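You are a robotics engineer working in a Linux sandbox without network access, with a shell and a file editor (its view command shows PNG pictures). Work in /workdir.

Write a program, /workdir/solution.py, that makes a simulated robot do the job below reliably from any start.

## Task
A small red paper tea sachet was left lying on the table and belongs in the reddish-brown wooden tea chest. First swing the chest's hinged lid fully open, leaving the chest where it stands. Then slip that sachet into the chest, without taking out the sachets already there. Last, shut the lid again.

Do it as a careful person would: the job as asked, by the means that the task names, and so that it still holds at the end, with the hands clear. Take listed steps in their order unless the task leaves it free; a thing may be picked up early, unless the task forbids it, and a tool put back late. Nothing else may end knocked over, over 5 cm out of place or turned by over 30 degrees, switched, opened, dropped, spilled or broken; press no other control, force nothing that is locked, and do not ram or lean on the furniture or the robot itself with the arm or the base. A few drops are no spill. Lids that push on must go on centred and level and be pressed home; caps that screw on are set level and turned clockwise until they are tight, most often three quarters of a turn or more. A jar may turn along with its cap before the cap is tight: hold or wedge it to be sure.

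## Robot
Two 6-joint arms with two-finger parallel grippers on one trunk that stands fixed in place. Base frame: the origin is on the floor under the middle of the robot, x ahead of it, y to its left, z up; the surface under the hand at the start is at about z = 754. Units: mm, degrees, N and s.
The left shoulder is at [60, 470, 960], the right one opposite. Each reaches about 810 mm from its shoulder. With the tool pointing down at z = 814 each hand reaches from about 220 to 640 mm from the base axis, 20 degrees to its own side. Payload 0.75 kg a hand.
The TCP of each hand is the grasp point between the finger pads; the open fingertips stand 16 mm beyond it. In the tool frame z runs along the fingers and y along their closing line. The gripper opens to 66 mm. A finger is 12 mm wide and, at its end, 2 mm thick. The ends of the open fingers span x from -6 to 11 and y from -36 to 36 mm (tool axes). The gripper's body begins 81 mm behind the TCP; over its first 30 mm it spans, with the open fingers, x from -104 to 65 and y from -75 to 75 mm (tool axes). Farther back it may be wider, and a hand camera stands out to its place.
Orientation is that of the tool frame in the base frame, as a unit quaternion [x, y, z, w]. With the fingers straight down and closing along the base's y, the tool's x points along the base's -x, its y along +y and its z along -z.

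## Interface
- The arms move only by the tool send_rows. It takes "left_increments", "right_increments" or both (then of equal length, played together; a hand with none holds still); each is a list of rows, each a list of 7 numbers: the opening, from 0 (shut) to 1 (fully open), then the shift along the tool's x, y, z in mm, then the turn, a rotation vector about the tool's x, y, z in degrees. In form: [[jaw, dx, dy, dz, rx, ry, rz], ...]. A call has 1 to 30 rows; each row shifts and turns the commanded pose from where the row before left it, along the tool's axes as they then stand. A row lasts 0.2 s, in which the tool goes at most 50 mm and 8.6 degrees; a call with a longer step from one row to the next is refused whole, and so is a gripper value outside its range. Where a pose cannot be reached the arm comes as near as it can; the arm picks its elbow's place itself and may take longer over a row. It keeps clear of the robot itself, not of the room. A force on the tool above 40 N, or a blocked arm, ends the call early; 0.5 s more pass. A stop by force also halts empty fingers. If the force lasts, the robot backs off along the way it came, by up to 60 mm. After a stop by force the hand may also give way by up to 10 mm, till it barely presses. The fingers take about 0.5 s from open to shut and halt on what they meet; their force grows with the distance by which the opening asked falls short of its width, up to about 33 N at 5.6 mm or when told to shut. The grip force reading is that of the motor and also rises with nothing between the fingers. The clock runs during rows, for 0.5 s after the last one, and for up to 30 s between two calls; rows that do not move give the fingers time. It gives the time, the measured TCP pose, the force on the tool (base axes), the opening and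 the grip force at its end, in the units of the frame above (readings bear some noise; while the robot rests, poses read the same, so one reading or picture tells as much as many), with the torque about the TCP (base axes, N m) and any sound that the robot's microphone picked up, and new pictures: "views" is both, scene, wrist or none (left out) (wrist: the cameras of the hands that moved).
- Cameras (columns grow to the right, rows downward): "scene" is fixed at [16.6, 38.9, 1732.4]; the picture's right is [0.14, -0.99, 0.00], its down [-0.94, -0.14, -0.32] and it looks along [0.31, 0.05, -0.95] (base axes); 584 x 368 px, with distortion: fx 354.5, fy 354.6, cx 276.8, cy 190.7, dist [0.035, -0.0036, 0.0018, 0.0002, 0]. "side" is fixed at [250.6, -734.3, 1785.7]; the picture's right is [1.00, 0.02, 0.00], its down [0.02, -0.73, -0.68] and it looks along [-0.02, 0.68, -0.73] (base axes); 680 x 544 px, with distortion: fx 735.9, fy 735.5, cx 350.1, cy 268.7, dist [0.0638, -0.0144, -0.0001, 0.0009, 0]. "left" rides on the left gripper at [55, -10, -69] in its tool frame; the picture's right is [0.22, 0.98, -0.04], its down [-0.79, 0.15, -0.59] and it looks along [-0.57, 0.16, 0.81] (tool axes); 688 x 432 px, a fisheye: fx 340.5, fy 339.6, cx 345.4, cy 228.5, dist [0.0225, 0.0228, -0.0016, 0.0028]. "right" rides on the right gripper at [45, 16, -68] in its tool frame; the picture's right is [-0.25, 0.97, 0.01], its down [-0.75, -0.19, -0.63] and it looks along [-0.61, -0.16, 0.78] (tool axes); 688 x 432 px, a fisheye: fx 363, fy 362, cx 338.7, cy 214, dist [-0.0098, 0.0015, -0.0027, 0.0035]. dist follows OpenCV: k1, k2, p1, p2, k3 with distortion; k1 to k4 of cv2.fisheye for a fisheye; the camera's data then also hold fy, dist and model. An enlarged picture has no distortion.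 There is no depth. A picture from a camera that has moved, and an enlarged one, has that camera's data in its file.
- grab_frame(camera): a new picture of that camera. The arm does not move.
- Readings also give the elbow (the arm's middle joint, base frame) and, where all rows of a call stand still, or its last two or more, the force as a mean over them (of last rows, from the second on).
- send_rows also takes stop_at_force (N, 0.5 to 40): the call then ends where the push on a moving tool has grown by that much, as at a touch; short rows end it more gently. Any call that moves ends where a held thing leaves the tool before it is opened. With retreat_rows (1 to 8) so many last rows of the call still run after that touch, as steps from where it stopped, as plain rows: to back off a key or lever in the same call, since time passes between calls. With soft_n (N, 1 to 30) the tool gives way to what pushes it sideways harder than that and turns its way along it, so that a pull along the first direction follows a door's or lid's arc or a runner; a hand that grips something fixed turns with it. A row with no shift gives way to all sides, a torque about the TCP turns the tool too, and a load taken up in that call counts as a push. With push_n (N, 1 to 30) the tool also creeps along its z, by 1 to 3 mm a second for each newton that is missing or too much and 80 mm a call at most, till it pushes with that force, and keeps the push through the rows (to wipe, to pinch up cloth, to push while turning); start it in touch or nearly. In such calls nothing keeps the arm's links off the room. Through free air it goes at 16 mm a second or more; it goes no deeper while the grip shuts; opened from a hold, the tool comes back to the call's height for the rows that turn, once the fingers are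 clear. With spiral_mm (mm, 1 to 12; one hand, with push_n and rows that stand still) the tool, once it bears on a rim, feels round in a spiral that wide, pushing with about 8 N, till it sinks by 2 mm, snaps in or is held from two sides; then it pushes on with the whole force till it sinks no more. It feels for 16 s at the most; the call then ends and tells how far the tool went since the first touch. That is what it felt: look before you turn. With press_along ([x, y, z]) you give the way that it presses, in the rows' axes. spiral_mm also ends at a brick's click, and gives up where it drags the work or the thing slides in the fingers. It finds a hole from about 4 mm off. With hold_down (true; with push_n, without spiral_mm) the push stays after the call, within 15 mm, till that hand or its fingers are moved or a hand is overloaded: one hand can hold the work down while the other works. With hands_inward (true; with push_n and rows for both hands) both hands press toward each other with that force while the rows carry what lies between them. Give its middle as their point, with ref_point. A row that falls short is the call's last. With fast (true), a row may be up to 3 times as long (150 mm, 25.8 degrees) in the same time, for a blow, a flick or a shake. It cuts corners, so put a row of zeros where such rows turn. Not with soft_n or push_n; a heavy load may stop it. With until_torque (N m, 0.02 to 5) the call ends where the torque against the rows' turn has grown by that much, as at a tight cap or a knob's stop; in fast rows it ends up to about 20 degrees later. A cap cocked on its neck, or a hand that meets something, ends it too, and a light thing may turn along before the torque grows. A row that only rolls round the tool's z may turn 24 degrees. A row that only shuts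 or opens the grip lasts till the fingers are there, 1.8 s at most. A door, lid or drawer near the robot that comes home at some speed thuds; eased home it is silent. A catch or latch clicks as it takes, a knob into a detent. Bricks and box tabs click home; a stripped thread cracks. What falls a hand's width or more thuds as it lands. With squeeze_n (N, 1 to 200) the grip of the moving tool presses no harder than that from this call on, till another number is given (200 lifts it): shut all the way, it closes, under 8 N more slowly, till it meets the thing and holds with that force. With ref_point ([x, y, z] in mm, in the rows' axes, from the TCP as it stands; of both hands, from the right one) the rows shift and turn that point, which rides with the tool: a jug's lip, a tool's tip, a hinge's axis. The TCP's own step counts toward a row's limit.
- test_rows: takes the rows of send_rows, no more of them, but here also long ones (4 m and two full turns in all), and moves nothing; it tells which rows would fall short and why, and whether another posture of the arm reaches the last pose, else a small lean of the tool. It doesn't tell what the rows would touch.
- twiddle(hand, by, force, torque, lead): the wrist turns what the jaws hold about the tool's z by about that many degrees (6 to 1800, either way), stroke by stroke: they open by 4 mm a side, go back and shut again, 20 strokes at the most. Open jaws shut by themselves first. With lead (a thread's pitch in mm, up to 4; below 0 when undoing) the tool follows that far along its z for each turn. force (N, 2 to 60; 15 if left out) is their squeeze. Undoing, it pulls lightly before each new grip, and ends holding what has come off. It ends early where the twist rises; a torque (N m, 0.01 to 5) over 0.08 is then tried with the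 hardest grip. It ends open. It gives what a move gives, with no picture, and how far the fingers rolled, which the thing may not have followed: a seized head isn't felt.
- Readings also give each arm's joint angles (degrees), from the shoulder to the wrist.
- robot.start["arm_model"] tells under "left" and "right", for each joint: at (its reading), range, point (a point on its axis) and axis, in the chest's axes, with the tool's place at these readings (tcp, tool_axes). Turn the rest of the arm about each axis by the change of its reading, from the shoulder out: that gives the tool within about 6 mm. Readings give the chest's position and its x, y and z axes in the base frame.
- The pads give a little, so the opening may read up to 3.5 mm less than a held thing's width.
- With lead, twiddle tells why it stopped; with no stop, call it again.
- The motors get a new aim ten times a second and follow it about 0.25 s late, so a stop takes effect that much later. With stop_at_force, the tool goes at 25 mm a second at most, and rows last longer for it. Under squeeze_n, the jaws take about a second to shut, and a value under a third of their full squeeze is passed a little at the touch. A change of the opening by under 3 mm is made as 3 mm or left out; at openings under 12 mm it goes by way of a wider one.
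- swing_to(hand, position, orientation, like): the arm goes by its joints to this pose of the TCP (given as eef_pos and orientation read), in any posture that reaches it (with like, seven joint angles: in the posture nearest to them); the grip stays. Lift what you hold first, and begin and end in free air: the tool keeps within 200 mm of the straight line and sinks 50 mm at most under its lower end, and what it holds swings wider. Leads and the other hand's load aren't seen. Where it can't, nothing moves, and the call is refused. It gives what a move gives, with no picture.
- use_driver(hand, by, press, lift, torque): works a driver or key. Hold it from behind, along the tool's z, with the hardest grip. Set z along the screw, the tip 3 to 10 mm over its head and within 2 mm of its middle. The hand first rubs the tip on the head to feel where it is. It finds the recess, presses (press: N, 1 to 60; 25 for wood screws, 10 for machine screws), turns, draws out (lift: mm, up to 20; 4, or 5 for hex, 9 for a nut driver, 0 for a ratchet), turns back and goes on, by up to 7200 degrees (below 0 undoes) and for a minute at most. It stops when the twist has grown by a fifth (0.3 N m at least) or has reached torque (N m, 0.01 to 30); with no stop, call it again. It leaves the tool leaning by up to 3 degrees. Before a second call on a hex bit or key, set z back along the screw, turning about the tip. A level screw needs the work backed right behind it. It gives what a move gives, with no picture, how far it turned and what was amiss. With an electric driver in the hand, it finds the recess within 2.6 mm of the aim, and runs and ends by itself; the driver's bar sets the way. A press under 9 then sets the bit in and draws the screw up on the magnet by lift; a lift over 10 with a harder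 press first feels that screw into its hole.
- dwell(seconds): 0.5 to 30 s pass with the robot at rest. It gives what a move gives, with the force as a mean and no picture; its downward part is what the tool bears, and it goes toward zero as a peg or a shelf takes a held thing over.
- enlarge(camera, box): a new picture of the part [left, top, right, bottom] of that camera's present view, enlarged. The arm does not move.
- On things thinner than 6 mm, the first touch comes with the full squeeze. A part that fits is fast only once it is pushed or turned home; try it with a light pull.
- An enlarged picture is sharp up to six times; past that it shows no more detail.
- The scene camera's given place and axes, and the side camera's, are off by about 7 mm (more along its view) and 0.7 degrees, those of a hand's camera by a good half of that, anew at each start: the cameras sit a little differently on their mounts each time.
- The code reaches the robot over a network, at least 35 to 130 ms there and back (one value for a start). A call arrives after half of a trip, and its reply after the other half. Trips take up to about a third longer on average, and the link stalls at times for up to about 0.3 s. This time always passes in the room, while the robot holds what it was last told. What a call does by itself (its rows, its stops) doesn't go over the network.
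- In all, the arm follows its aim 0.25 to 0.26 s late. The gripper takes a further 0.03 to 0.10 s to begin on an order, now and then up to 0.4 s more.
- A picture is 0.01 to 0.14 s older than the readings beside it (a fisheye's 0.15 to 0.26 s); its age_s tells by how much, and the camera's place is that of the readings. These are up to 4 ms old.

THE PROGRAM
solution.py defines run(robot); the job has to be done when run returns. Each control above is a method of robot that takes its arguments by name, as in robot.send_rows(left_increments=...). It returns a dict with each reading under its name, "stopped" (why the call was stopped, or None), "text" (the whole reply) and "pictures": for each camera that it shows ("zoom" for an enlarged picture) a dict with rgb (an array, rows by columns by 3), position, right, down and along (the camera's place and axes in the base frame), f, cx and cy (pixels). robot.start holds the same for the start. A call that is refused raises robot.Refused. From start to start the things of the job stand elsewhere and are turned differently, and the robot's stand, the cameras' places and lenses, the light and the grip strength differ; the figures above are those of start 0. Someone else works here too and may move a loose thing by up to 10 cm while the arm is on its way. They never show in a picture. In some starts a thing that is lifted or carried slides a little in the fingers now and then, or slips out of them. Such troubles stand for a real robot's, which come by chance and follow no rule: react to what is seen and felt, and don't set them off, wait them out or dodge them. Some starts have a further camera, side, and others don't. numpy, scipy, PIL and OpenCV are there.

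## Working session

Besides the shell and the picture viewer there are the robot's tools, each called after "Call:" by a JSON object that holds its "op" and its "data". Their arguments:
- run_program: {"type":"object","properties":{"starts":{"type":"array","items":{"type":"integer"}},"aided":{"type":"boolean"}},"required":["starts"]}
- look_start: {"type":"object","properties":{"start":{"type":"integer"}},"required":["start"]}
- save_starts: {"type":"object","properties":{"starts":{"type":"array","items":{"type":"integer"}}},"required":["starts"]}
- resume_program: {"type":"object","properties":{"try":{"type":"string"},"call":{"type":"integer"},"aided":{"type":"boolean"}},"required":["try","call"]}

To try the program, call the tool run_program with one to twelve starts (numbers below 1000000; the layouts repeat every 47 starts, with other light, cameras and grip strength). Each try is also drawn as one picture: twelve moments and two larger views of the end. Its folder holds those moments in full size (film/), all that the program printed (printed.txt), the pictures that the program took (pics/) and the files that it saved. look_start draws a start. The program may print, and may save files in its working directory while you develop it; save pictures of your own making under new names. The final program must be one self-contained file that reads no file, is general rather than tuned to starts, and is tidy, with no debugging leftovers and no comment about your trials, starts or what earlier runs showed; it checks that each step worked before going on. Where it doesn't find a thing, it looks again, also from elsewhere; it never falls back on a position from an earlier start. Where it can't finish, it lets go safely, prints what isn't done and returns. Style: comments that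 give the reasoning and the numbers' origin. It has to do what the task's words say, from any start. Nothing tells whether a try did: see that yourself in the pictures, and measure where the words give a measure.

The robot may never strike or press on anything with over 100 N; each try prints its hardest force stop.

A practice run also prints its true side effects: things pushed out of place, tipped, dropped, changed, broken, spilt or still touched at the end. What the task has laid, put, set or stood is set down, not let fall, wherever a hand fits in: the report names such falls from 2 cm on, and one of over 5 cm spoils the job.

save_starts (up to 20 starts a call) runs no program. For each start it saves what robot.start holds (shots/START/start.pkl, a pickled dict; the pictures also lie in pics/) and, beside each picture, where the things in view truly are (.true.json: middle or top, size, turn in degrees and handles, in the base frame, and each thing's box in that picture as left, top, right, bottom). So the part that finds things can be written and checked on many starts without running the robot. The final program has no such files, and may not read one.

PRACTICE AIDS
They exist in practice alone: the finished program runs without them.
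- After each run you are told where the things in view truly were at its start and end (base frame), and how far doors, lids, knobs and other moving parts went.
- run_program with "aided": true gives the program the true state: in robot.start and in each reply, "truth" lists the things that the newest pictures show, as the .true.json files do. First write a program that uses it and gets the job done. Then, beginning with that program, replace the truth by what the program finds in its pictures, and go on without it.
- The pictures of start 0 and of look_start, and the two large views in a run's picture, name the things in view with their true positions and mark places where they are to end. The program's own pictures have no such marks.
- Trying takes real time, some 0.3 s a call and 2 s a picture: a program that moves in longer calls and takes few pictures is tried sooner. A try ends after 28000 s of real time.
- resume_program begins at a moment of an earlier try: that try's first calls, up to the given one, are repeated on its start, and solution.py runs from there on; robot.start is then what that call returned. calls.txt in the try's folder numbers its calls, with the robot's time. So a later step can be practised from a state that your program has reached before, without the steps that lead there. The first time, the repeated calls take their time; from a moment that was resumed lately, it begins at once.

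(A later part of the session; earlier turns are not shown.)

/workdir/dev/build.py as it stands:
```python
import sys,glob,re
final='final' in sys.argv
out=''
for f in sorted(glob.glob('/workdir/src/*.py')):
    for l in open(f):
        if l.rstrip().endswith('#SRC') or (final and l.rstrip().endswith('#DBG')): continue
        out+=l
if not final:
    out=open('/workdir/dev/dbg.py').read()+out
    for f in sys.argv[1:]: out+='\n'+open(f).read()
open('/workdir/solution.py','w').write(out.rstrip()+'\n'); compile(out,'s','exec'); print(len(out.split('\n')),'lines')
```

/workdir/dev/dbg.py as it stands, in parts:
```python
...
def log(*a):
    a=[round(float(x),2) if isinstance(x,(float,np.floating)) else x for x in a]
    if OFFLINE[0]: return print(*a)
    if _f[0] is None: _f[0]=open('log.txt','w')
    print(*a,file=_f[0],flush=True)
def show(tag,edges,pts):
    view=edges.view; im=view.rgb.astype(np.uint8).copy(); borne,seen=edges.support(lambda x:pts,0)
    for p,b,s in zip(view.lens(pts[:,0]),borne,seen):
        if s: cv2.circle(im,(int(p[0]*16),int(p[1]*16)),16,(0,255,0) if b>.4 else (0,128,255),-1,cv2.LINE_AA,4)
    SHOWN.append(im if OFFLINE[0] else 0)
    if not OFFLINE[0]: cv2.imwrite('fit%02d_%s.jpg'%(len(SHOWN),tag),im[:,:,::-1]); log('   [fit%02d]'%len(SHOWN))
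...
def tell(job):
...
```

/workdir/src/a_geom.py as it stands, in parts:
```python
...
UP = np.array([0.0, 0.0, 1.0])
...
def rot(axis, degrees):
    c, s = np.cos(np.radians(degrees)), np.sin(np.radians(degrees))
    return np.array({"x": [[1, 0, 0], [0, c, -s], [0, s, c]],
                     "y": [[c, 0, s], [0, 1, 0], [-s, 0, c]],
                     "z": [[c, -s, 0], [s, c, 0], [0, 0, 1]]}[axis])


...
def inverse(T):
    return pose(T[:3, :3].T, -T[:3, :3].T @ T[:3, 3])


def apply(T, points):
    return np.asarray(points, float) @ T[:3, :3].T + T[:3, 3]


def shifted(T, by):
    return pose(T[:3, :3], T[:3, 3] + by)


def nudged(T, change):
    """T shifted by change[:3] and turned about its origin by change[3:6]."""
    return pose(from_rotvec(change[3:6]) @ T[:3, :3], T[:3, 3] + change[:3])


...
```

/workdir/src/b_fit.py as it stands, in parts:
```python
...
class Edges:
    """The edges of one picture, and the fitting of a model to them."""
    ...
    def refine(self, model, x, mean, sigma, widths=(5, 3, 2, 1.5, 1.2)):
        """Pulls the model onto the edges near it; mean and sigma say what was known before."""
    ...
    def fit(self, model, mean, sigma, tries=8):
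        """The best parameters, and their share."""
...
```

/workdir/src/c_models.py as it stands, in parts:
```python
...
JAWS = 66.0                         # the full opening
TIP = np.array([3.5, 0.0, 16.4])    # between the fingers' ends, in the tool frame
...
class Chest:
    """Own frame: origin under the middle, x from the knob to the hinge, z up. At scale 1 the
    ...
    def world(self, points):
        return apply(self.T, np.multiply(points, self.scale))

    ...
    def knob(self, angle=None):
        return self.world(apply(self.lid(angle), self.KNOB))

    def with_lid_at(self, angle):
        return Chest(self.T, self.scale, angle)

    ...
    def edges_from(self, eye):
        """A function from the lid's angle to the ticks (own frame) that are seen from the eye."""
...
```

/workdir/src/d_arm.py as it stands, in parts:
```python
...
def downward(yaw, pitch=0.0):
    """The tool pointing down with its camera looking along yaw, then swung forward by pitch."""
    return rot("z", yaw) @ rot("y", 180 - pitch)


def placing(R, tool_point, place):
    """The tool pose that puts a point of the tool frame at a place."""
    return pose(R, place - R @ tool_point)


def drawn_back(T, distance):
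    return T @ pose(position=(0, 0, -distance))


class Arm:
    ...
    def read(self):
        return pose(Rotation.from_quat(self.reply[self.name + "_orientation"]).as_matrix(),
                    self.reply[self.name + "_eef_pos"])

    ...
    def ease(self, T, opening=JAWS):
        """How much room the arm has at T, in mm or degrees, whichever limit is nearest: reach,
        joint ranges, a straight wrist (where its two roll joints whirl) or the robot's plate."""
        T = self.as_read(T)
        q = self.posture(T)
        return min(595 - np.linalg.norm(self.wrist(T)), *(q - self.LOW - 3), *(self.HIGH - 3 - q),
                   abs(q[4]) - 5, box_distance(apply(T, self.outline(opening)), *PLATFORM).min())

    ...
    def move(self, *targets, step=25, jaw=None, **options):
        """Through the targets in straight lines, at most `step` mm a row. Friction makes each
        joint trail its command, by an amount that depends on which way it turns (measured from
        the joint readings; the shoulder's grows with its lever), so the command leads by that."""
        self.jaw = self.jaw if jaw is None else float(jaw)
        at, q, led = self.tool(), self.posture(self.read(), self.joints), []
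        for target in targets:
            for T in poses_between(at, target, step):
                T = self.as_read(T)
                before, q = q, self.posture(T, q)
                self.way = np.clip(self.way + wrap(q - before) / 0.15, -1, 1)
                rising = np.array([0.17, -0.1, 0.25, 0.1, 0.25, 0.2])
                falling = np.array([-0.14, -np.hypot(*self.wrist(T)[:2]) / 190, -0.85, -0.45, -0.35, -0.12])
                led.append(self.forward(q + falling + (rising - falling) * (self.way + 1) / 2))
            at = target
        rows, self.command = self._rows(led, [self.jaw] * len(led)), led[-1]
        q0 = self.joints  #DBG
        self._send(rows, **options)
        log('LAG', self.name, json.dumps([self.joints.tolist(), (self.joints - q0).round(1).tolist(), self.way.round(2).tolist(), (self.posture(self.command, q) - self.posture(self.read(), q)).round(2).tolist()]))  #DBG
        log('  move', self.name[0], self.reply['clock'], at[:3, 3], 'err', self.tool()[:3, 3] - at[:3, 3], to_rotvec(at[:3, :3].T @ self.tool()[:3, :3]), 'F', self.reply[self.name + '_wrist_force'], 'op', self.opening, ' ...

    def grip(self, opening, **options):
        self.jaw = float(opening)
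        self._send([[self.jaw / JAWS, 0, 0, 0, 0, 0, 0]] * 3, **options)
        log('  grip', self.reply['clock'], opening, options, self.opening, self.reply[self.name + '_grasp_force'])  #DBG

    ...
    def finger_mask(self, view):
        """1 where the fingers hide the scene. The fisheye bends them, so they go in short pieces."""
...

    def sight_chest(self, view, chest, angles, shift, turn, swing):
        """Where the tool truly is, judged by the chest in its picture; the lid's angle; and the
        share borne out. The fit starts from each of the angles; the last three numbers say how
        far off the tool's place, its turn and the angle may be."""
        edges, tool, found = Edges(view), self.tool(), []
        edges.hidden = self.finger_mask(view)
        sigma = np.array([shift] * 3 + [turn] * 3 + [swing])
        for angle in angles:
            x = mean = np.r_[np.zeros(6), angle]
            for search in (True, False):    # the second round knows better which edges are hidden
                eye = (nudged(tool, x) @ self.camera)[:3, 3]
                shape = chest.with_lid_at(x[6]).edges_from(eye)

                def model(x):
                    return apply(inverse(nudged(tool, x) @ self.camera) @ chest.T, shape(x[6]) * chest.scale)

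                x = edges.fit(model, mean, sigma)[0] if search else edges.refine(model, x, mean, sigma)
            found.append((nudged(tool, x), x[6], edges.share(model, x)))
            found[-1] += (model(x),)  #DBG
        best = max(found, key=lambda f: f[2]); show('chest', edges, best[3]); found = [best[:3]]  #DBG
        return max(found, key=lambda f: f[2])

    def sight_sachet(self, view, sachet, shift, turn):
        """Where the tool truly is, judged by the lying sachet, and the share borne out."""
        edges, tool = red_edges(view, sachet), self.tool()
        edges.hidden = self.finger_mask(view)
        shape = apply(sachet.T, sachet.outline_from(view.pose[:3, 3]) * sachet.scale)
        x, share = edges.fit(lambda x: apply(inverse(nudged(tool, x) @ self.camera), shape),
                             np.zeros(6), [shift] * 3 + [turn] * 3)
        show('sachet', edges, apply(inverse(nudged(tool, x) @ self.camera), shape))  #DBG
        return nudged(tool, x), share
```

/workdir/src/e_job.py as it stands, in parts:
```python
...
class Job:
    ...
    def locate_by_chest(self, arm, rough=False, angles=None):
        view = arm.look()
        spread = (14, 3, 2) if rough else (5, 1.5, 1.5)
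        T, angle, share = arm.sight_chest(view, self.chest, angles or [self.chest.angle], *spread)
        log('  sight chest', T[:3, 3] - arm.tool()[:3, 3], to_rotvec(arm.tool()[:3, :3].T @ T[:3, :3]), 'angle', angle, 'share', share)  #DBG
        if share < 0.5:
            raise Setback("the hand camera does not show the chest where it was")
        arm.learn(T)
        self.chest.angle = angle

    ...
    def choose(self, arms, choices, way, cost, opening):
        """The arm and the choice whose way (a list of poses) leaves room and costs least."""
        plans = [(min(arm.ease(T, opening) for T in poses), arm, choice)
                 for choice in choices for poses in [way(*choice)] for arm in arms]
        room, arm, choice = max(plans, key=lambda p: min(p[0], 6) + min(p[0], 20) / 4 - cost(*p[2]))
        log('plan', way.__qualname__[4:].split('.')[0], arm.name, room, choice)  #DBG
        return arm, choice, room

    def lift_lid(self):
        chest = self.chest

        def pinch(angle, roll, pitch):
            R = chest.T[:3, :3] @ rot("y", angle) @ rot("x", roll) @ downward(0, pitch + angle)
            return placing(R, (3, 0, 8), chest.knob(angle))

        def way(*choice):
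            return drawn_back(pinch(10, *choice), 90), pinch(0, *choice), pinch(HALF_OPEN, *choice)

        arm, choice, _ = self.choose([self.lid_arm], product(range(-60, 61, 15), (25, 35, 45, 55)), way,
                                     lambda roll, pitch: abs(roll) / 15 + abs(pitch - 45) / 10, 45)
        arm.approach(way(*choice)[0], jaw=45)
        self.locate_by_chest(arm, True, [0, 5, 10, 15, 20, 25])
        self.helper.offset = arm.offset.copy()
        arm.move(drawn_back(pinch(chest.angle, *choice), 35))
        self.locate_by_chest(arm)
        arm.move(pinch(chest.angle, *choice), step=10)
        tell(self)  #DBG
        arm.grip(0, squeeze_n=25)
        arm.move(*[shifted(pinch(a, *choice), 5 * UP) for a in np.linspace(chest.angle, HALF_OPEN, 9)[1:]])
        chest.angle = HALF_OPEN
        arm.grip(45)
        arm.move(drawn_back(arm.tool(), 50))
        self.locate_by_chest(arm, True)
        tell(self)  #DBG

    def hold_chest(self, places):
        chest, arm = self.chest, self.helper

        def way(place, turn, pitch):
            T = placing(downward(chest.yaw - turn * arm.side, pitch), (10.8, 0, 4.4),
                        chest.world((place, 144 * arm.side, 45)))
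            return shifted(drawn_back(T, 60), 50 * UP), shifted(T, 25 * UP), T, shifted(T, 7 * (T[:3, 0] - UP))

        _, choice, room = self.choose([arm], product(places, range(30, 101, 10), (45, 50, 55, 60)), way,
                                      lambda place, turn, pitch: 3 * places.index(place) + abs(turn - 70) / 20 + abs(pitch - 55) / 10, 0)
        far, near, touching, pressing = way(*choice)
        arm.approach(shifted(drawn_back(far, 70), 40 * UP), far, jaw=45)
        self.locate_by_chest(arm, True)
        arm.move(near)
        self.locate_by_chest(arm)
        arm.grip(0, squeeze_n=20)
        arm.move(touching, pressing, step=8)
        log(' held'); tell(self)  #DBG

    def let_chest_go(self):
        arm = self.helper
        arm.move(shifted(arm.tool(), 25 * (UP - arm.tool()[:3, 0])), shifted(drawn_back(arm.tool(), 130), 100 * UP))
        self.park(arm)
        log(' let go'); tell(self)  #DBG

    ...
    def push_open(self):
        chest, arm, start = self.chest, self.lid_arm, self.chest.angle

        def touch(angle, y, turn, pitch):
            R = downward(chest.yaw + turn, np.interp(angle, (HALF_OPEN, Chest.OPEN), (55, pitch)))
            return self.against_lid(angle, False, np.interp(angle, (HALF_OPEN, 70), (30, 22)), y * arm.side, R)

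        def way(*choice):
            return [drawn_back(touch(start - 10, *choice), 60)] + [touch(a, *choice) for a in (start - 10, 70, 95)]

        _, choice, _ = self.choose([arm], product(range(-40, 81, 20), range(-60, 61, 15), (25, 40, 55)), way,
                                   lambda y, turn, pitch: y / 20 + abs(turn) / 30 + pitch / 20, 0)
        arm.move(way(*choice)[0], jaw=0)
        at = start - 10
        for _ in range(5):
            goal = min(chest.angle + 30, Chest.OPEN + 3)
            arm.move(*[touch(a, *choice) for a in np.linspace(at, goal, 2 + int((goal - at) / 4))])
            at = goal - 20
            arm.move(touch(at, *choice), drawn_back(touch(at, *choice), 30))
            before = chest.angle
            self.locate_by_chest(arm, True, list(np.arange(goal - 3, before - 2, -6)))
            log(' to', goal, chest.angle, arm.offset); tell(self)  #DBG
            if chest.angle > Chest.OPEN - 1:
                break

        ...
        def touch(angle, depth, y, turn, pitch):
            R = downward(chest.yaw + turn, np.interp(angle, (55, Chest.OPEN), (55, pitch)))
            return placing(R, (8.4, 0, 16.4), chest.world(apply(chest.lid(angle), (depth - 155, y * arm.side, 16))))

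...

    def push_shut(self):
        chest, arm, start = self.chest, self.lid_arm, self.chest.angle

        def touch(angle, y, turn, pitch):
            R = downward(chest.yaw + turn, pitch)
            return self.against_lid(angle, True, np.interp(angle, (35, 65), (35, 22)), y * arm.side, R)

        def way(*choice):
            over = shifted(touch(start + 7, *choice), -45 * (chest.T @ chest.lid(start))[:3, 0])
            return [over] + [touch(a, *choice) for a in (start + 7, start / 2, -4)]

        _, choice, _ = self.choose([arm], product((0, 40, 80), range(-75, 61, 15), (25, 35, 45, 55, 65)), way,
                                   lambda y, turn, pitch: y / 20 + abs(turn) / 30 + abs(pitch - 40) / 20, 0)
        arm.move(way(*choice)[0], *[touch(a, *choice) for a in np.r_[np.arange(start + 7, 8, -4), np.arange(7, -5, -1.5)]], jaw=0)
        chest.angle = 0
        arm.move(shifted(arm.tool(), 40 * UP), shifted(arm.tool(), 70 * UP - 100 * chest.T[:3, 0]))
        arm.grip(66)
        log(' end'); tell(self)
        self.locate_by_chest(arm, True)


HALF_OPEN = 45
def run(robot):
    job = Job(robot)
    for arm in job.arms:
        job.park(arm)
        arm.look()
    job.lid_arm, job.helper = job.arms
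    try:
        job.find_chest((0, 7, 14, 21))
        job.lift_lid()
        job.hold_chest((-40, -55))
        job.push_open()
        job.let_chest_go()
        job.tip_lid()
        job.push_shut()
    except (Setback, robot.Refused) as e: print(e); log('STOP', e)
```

View /tmp/m.png

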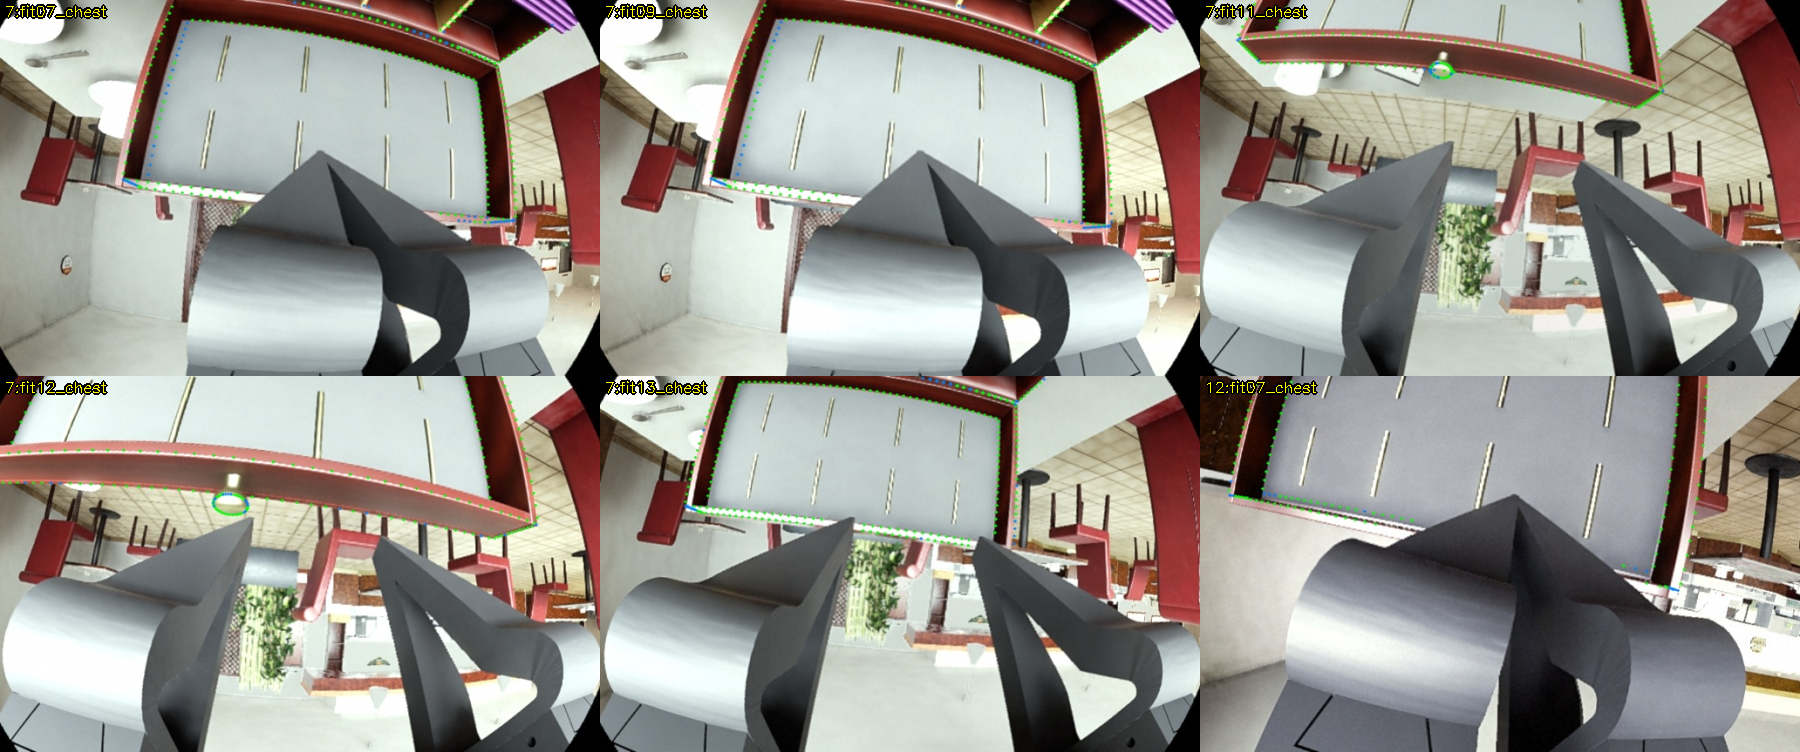

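```bash
cd /workdir && python3 - <<'E'
s=open('src/d_arm.py').read()
s=s.replace("        q0 = self.joints  #DBG\n","")
a=s.index("        log('LAG'"); b=s.index("\n",a)+1; s=s[:a]+s[b:]
s=s.replace("min(595 - np","min(592 - np")
a=s.index('    def sight_chest'); b=s.index('    def sight_sachet')
s=s[:a]+'''    def sight_chest(self, view, chest, angles, shift, turn):
        """Where the tool truly is, judged by the chest in its picture; the lid's angle; and the
        share borne out. The fit starts from each of the angles; shift and turn say how far off
        the tool may be."""
        edges, tool, found = Edges(view), self.tool(), []
        edges.hidden = self.finger_mask(view)
        sigma = np.array([shift] * 3 + [turn] * 3 + [2.0])
        for angle in angles:
            x = mean = np.r_[np.zeros(6), angle]
            for search in (True, False):    # the second round knows better which edges are hidden
                shape = chest.with_lid_at(x[6]).edges_from((nudged(tool, x) @ self.camera)[:3, 3])

                def model(x):
                    return apply(inverse(nudged(tool, x) @ self.camera) @ chest.T, shape(x[6]) * chest.scale)

                x = edges.fit(model, mean, sigma)[0] if search else edges.refine(model, x, mean, sigma)
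            share = edges.share(model, x)
            found.append((share - 0.003 * np.sum((x / sigma)[:6] ** 2), nudged(tool, x), x[6], share))
            found[-1] += (model(x),)  #DBG
        best = max(found, key=lambda f: f[0]); show('chest', edges, best[4]); found = [best[:4]]  #DBG
        return max(found, key=lambda f: f[0])[1:]

'''+s[b:]
open('src/d_arm.py','w').write(s)

s=open('src/e_job.py').read()
s=s.replace("(14, 3, 2) if rough else (5, 1.5, 1.5)","(14, 3) if rough else (5, 1.5)")
a=s.index('    def lift_lid'); b=s.index('    def hold_chest')
s=s[:a]+'''    def overview(self, arm):
        def way(back, turn, pitch):
            return [placing(downward(self.chest.yaw + turn, pitch), TIP, self.chest.world((-back, -1.5 * turn, 170)))]
        _, choice, _ = self.choose([arm], product((115, 140), range(-45, 46, 15), (20, 30)), way,
                                   lambda back, turn, pitch: abs(turn) / 15 + pitch / 10 - back / 25, JAWS)
        return way(*choice)[0]

    def survey(self, arm, angles, swing=False):
        (arm.approach if swing else arm.move)(self.overview(arm), jaw=JAWS)
        self.locate_by_chest(arm, True, list(angles))
        log(' survey', self.chest.angle, arm.offset); tell(self)  #DBG

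    def turn_by_knob(self, goal):
        chest, arm, start = self.chest, self.lid_arm, self.chest.angle
        lifting = goal > start

        def pinch(angle, roll, pitch):
            R = chest.T[:3, :3] @ rot("y", angle) @ rot("x", roll) @ downward(0, pitch + angle)
            return placing(R, (2, 0, 6) if lifting else (3, 0, 4), chest.knob(angle))

        def way(*choice):
            return drawn_back(pinch(start, *choice), 50), pinch(start, *choice), pinch(goal, *choice)

        _, choice, _ = self.choose([arm], product(range(-60, 61, 15), (25, 35, 45, 55) if lifting else (55, 65, 75)), way,
                                   lambda roll, pitch: abs(roll) / 15 + abs(pitch - 55) / 10, 45)
        arm.move(drawn_back(pinch(start, *choice), 50), drawn_back(pinch(start, *choice), 25), jaw=45)
        self.locate_by_chest(arm)
        aim = np.zeros(3)
        for attempt in range(3):
            if attempt:
                arm.move(drawn_back(target, 25))
            target = pinch(chest.angle, *choice)
            arm.move(shifted(target, aim), step=10)
            aim += target[:3, 3] - arm.tool()[:3, 3]
            self.locate_by_chest(arm)
            miss = (inverse(arm.tool()) @ pinch(chest.angle, *choice))[:3, 3]
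            log(' knob miss', miss); tell(self)  #DBG
            if np.all(np.abs(miss) < (2.5, 4, 3)):
                break
        arm.grip(0, squeeze_n=25)
        log(' gripped', arm.opening / chest.scale)
        arm.move(*[shifted(pinch(a, *choice), UP * (5 if lifting else np.interp(a, (55, 75), (0, -12))))
                   for a in np.linspace(chest.angle, goal, 10)])
        arm.grip(45)
        arm.move(drawn_back(arm.tool(), 30))
        self.survey(arm, np.linspace(goal, start, 6))

'''+s[b:]
a=s.index('        at = start - 10\n'); b=s.index('    def push_shut')
s=s[:a]+'''        goal = 78
        for _ in range(4):
            at = min(chest.angle - 10, 70)
            arm.move(*[touch(a, *choice) for a in np.linspace(at, goal, 2 + int((goal - at) / 4))], jaw=0)
            arm.move(touch(goal - 15, *choice))
            log(' to', goal)
            self.survey(arm, np.arange(min(goal, Chest.OPEN), chest.angle - 3, -6))
            if chest.angle > Chest.OPEN - 1:
                break
            goal += Chest.OPEN + 1.5 - chest.angle

'''+s[b:]
s=s.replace('''        _, choice, _ = self.choose([arm], product((0, 40, 80), range(-75, 61, 15), (25, 35, 45, 55, 65)), way,
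                                   lambda y, turn, pitch: y / 20 + abs(turn) / 30 + abs(pitch - 40) / 20, 0)
        arm.move(way(*choice)[0], ''','''        _, choice, room = self.choose([arm], product((-30, 30), range(-75, 61, 15), (35, 45, 55)), way,
                                   lambda y, turn, pitch: 9 * (y * turn * arm.side > 0) + abs(turn) / 30 + abs(pitch - 45) / 10, 0)
        if start > 70 and (room < 5 or FORCE_KNOB):
            self.turn_by_knob(50)
            return self.push_shut()
        over = way(*choice)[0]
        arm.move(shifted(over, -80 * chest.T[:3, 0]), over, ''')
a=s.index("        chest.angle = 0\n"); b=s.index('HALF_OPEN = 45')
s=s[:a]+'''        arm.move(shifted(arm.tool(), 40 * UP))
        self.survey(arm, (0, 5, 10))


FORCE_KNOB = False
'''+s[b:]
a=s.index("        job.lift_lid()"); b=s.index("    except (Setback")
s=s[:a]+'''        job.survey(job.lid_arm, range(0, 26, 5), True)
        job.helper.offset = job.lid_arm.offset.copy()
        job.turn_by_knob(HALF_OPEN)
        job.hold_chest((-40, -55))
        job.push_open()
        job.let_chest_go()
        job.push_shut()
'''+s[b:]
s=s.replace("        log('plan', way","        'overview' in way.__qualname__ or log('plan', way")
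open('src/e_job.py','w').write(s)
E
python3 dev/build.py
```

```text
919 lines
```

Call:
{"op": "run_program", "data": {"starts": [8,9,12,27], "aided": true}}

```text
start 8: the program ran to its end; ended at 28 s after 26 calls; force stops 0; side effects: none; picture: runs/014_start8/film.png
truly, at the start (base frame, mm): tea chest lid middle [489.0, 326.0, 826.0], turned to 12.4 degrees (shut 0.0, open 92.0); tea sachet middle [353.0, 129.0, 744.0], turned -61.0 degrees; tea sachet middle [435.0, 431.0, 776.0], turned -91.0 degrees; tea sachet middle [434.0, 361.0, 776.0], turned -91.0 degrees; tea sachet middle [432.0, 293.0, 776.0], turned -91.0 degrees; fork middle [420.0, -226.0, 748.0], turned -98.0 degrees; napkin middle [304.0, -236.0, 742.0], its own corners [[348.0, -140.0, 742.0], [348.0, -141.0, 743.0], [348.0, -329.0, 743.0], [350.0, -329.0, 742.0]], 52% lying open; tea chest middle [482.0, 326.0, 763.0], turned -91.0 degrees; bread plate middle [584.0, -180.0, 752.0], turned 76.0 degrees
truly, at the end (base frame, mm): tea chest lid middle [530.0, 325.0, 854.0], turned to 42.5 degrees (shut 0.0, open 92.0); tea sachet middle [353.0, 129.0, 744.0], turned -61.0 degrees; tea chest top [493.0, 326.0, 747.0], turned -92.0 degrees; tea sachet middle [460.0, 292.0, 776.0], turned -92.0 degrees; tea sachet middle [448.0, 293.0, 776.0], turned -92.0 degrees; tea sachet middle [454.0, 293.0, 776.0], turned -92.0 degrees; tea sachet middle [443.0, 294.0, 776.0], turned -92.0 degrees; tea sachet middle [471.0, 292.0, 776.0], turned -92.0 degrees; tea sachet middle [465.0, 293.0, 776.0], turned -92.0 degrees; tea chest middle [493.0, 326.0, 763.0], turned -92.0 degrees; tea sachet middle [445.0, 362.0, 776.0], turned -92.0 degrees; tea sachet middle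 [451.0, 362.0, 776.0], turned -92.0 degrees; tea sachet middle [457.0, 363.0, 776.0], turned -92.0 degrees; tea sachet middle [468.0, 361.0, 776.0], turned -92.0 degrees; tea sachet middle [462.0, 363.0, 776.0], turned -92.0 degrees; tea sachet middle [474.0, 362.0, 776.0], turned -92.0 degrees
truly, parts that move: tea chest lid turns from 0 (shut) to 92 (open) degrees: 12.4 at the start, 12.3 to 42.5 on the way, 42.5 at the end
the arm fell short

start 9: the program ran to its end; ended at 69 s after 55 calls; force stops 0; side effects: tea chest was pushed out of place; picture: runs/014_start9/film.png
truly, at the start (base frame, mm): tea chest lid middle [602.0, 63.0, 840.0], turned to 15.4 degrees (shut 0.0, open 92.0); tea sachet middle [437.0, -25.0, 749.0], turned -112.0 degrees; napkin middle [315.0, -335.0, 747.0], its own corners [[364.0, -241.0, 747.0], [364.0, -242.0, 748.0], [355.0, -430.0, 747.0], [358.0, -430.0, 747.0]], 52% lying open; fork middle [410.0, -287.0, 752.0], turned -78.0 degrees; tea sachet middle [551.0, 12.0, 783.0], turned -76.0 degrees; tea sachet middle [533.0, 83.0, 783.0], turned -76.0 degrees; tea sachet middle [514.0, 156.0, 783.0], turned -76.0 degrees
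truly, at the end (base frame, mm): tea chest lid middle [603.0, 69.0, 872.0], turned to 91.1 degrees (shut 0.0, open 92.0); tea sachet middle [402.0, -43.0, 749.0], turned -130.0 degrees; tea chest top [511.0, 11.0, 752.0], turned -58.0 degrees; tea sachet middle [461.0, 25.0, 783.0], turned -58.0 degrees; tea sachet middle [455.0, 22.0, 783.0], turned -58.0 degrees; tea sachet middle [467.0, 27.0, 783.0], turned -58.0 degrees; tea sachet middle [446.0, 15.0, 784.0], turned -58.0 degrees; tea sachet middle [471.0, 32.0, 783.0], turned -58.0 degrees; tea sachet middle [451.0, 18.0, 783.0], turned -58.0 degrees; tea sachet middle [423.0, 86.0, 783.0], turned -58.0 degrees; tea sachet middle [417.0, 83.0, 783.0], turned -58.0 degrees; tea sachet middle [427.0, 91.0, 783.0], turned -58.0 degrees; tea sachet middle [433.0, 93.0, 783.0], turned -58.0 degrees; tea sachet middle [411.0, 81.0, 783.0], turned -58.0 degrees; tea sachet middle [407.0, 78.0, 784.0], turned -58.0 degrees; tea sachet middle [506.0, -35.0, 783.0], turned -58.0 degrees
truly, parts that move: tea chest lid turns from 0 (shut) to 92 (open) degrees: 15.4 at the start, 15.3 to 92 on the way, 91.1 at the end
the hand camera does not show the chest where it was

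start 12: the program ran to its end; ended at 53 s after 46 calls; force stops 1, the hardest at 40 N; side effects: tea chest is still touched; picture: runs/014_start12/film.png
truly, at the start (base frame, mm): tea chest lid middle [597.0, 40.0, 858.0], turned to 17.1 degrees (shut 0.0, open 92.0); tea sachet middle [414.0, -132.0, 760.0], turned -23.0 degrees; tea sachet middle [545.0, 164.0, 796.0], turned -97.0 degrees; tea sachet middle [535.0, 87.0, 796.0], turned -97.0 degrees; tea sachet middle [525.0, 11.0, 796.0], turned -97.0 degrees; napkin middle [373.0, -384.0, 758.0], its own corners [[421.0, -289.0, 758.0], [420.0, -290.0, 759.0], [414.0, -478.0, 758.0], [417.0, -478.0, 758.0]], 52% lying open; tea chest middle [585.0, 42.0, 781.0], turned -97.0 degrees; fork middle [496.0, -385.0, 763.0], turned -103.0 degrees
truly, at the end (base frame, mm): tea chest lid middle [741.0, 22.0, 888.0], turned to 92.0 degrees (shut 0.0, open 92.0); tea sachet middle [414.0, -132.0, 760.0], turned -23.0 degrees; tea chest top [627.0, 40.0, 763.0], turned -99.0 degrees; tea sachet middle [585.0, 7.0, 796.0], turned -99.0 degrees; tea sachet middle [597.0, 4.0, 796.0], turned -99.0 degrees; tea sachet middle [579.0, 8.0, 796.0], turned -99.0 degrees; tea sachet middle [572.0, 9.0, 796.0], turned -99.0 degrees; tea sachet middle [591.0, 7.0, 796.0], turned -99.0 degrees; tea sachet middle [566.0, 11.0, 796.0], turned -99.0 degrees; tea chest middle [627.0, 40.0, 781.0], turned -99.0 degrees; tea sachet middle [621.0, 158.0, 796.0], turned -99.0 degrees; tea sachet middle [615.0, 160.0, 796.0], turned -99.0 degrees; tea sachet middle [609.0, 160.0, 796.0], turned -99.0 degrees; tea sachet middle [609.0, 83.0, 796.0], turned -99.0 degrees; tea sachet middle [602.0, 161.0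, 796.0], turned -99.0 degrees; tea sachet middle [603.0, 82.0, 796.0], turned -99.0 degrees
truly, parts that move: tea chest lid turns from 0 (shut) to 92 (open) degrees: 17.1 at the start, 16.9 to 92 on the way, 92 at the end
stopped in row 2 (left hand): the force on the tool passed its limit at 40 N (the readings are from after the stop); the commanded pose is now the measured one

start 27: the program ran to its end; ended at 75 s after 49 calls; force stops 0; side effects: tea chest was pushed out of place; picture: runs/014_start27/film.png
truly, at the start (base frame, mm): tea chest lid middle [363.0, 119.0, 827.0], turned to 9.1 degrees (shut 0.0, open 92.0); tea sachet middle [344.0, -167.0, 747.0], turned -29.0 degrees; tea sachet middle [339.0, 58.0, 780.0], turned -54.0 degrees; tea sachet middle [256.0, 174.0, 780.0], turned -54.0 degrees; tea sachet middle [298.0, 115.0, 780.0], turned -54.0 degrees; tea chest middle [359.0, 116.0, 766.0], turned -54.0 degrees; napkin middle [515.0, -262.0, 745.0], its own corners [[493.0, -158.0, 745.0], [493.0, -159.0, 746.0], [606.0, -309.0, 746.0], [608.0, -308.0, 745.0]], 52% lying open
truly, at the end (base frame, mm): tea chest lid middle [550.0, 227.0, 865.0], turned to 91.9 degrees (shut 0.0, open 92.0); tea sachet middle [344.0, -167.0, 747.0], turned -29.0 degrees; tea chest top [447.0, 204.0, 750.0], turned -77.0 degrees; tea sachet middle [405.0, 159.0, 780.0], turned -77.0 degrees; tea sachet middle [411.0, 160.0, 780.0], turned -77.0 degrees; tea sachet middle [416.0, 161.0, 780.0], turned -77.0 degrees; tea sachet middle [422.0, 162.0, 780.0], turned -77.0 degrees; tea sachet middle [428.0, 164.0, 780.0], turned -77.0 degrees; tea sachet middle [433.0, 164.0, 780.0], turned -77.0 degrees; tea sachet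 middle [389.0, 228.0, 780.0], turned -77.0 degrees; tea sachet middle [395.0, 229.0, 780.0], turned -77.0 degrees; tea sachet middle [401.0, 231.0, 780.0], turned -77.0 degrees; tea sachet middle [406.0, 233.0, 780.0], turned -77.0 degrees; tea sachet middle [412.0, 232.0, 780.0], turned -77.0 degrees; tea sachet middle [418.0, 235.0, 780.0], turned -77.0 degrees; tea chest middle [447.0, 204.0, 766.0], turned -77.0 degrees
truly, parts that move: tea chest lid turns from 0 (shut) to 92 (open) degrees: 9.1 at the start, 9 to 92 on the way, 91.9 at the end
the hand camera does not show the chest where it was
```

```bash
cd /workdir && dev/lg 14 'TRUTH|plan|STOP|^ [a-z]'
```

```text
== start12
 survey 17.25 [-21.9 -7. 5.2] T [0. 0. 0. 0.] lid 17.1
plan turn_by_knob left 26.96 (0, 55)
 knob miss [-5.1 6.4 5.7] T [ 8. -2. 0. 0.] lid 17.0
 knob miss [-2.7 -0.2 6.6] T [14. -3. 0. -0.6] lid 17.0
 knob miss [-5.2 -0.8 2. ] T [21. -5. 0. -1.7] lid 16.9
 gripped 11.91
 survey 39.57 [-60.3 -10.4 -1.1] T [40. -4. 0. -1.1] lid 39.3
plan hold_chest right 22.06 (-40, 70, 55)
 held T [41. -3. 0. -1.1] lid 39.3
plan push_open left -17.95 (80, -15, 55)
 to 78
 survey 76.04 [-58.8 -8.5 -0.9] T [41. -3. 0. -1.1] lid 76.6
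STOP stopped in row 2 (left hand): the force on the tool passed its limit at 40 N (the readings are from after the stop); the commanded pose is now the measured one ['clo
STOP stopped in row 2 (left hand): the force on the tool passed its limit at 40 N (the readings are from after the stop); the commanded pose is now the measured one
== start27
 survey 8.7 [ 3.2 -0.2 0.2] T [0. 0. 0. 0.] lid 9.1
plan turn_by_knob left 23.2 (0, 45)
 knob miss [-0.2 1. -1.1] T [0. 0. 0. 0.] lid 9.1
 gripped 13.39
 survey 45.7 [7.6 4.2 3.6] T [1. 0. 0. 0.5] lid 44.7
plan hold_chest right 19.82 (-40, 60, 55)
 held T [1. 2. 0. 0.5] lid 44.7
plan push_open left 23.29 (-40, -15, 25)
 to 78
 survey 72.3 [5.1 2.9 4.4] T [2. 2. 0. 0.5] lid 71.7
 to 99.2
 survey 93.37 [4.9 2. 3.1] T [3. 2. 0. 0.5] lid 92.0
 let go T [3. 1. 0. 0.5] lid 92.0
plan push_shut left 27.82 (30, 0, 45)
STOP the hand camera does not show the chest where it was
== start8
 survey 12.04 [ 5. -7.5 7.7] T [0. 0. 0. 0.] lid 12.4
plan turn_by_knob left 21.18 (0, 55)
 knob miss [-1.3 3.7 -0.7] T [ 8. -1. 0. -0.6] lid 12.3
 gripped 13.25
 survey 43.55 [ 2.9 -9.2 11.7] T [11. -1. 0. -1.1] lid 42.5
plan hold_chest right -5.65 (-40, 60, 60)
STOP None ['clock: 27.6', 'right hand out of reach, approached as far as the arm can: row 4 (row 4: joint 2 at its end (1 is at the shoulder); short by 7.0 mm and 0.0 deg
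STOP the arm fell short
== start9
 survey 15.38 [-4.3 21.5 4.4] T [0. 0. 0. 0.] lid 15.4
plan turn_by_knob left 12.71 (0, 55)
 knob miss [-1.4 2.1 1.1] T [1. 0. 0. 0.] lid 15.4
 gripped 13.52
 survey 43.83 [-6.1 26.6 1.9] T [ 5. -3. 0. 1.1] lid 43.7
plan hold_chest right 14.58 (-40, 50, 55)
 held T [ 6. -2. 0. 1.3] lid 43.7
plan push_open left 18.83 (20, -30, 55)
 to 78
 survey 75.66 [-6.2 27.6 2.1] T [ 6. -2. 0. 1.3] lid 76.1
 to 95.84
 survey 92.81 [-5.3 29.6 2.7] T [ 6. -2. 0. 1.3] lid 92.0
 let go T [ 6. -2. 0. 1.1] lid 92.0
plan push_shut left -61.41 (30, -45, 55)
plan turn_by_knob left 13.44 (30, 65)
 knob miss [-1.6 -2. -0.5] T [ 6. -2. 0. 1.1] lid 92.0
 gripped 10.51
STOP the hand camera does not show the chest where it was
```

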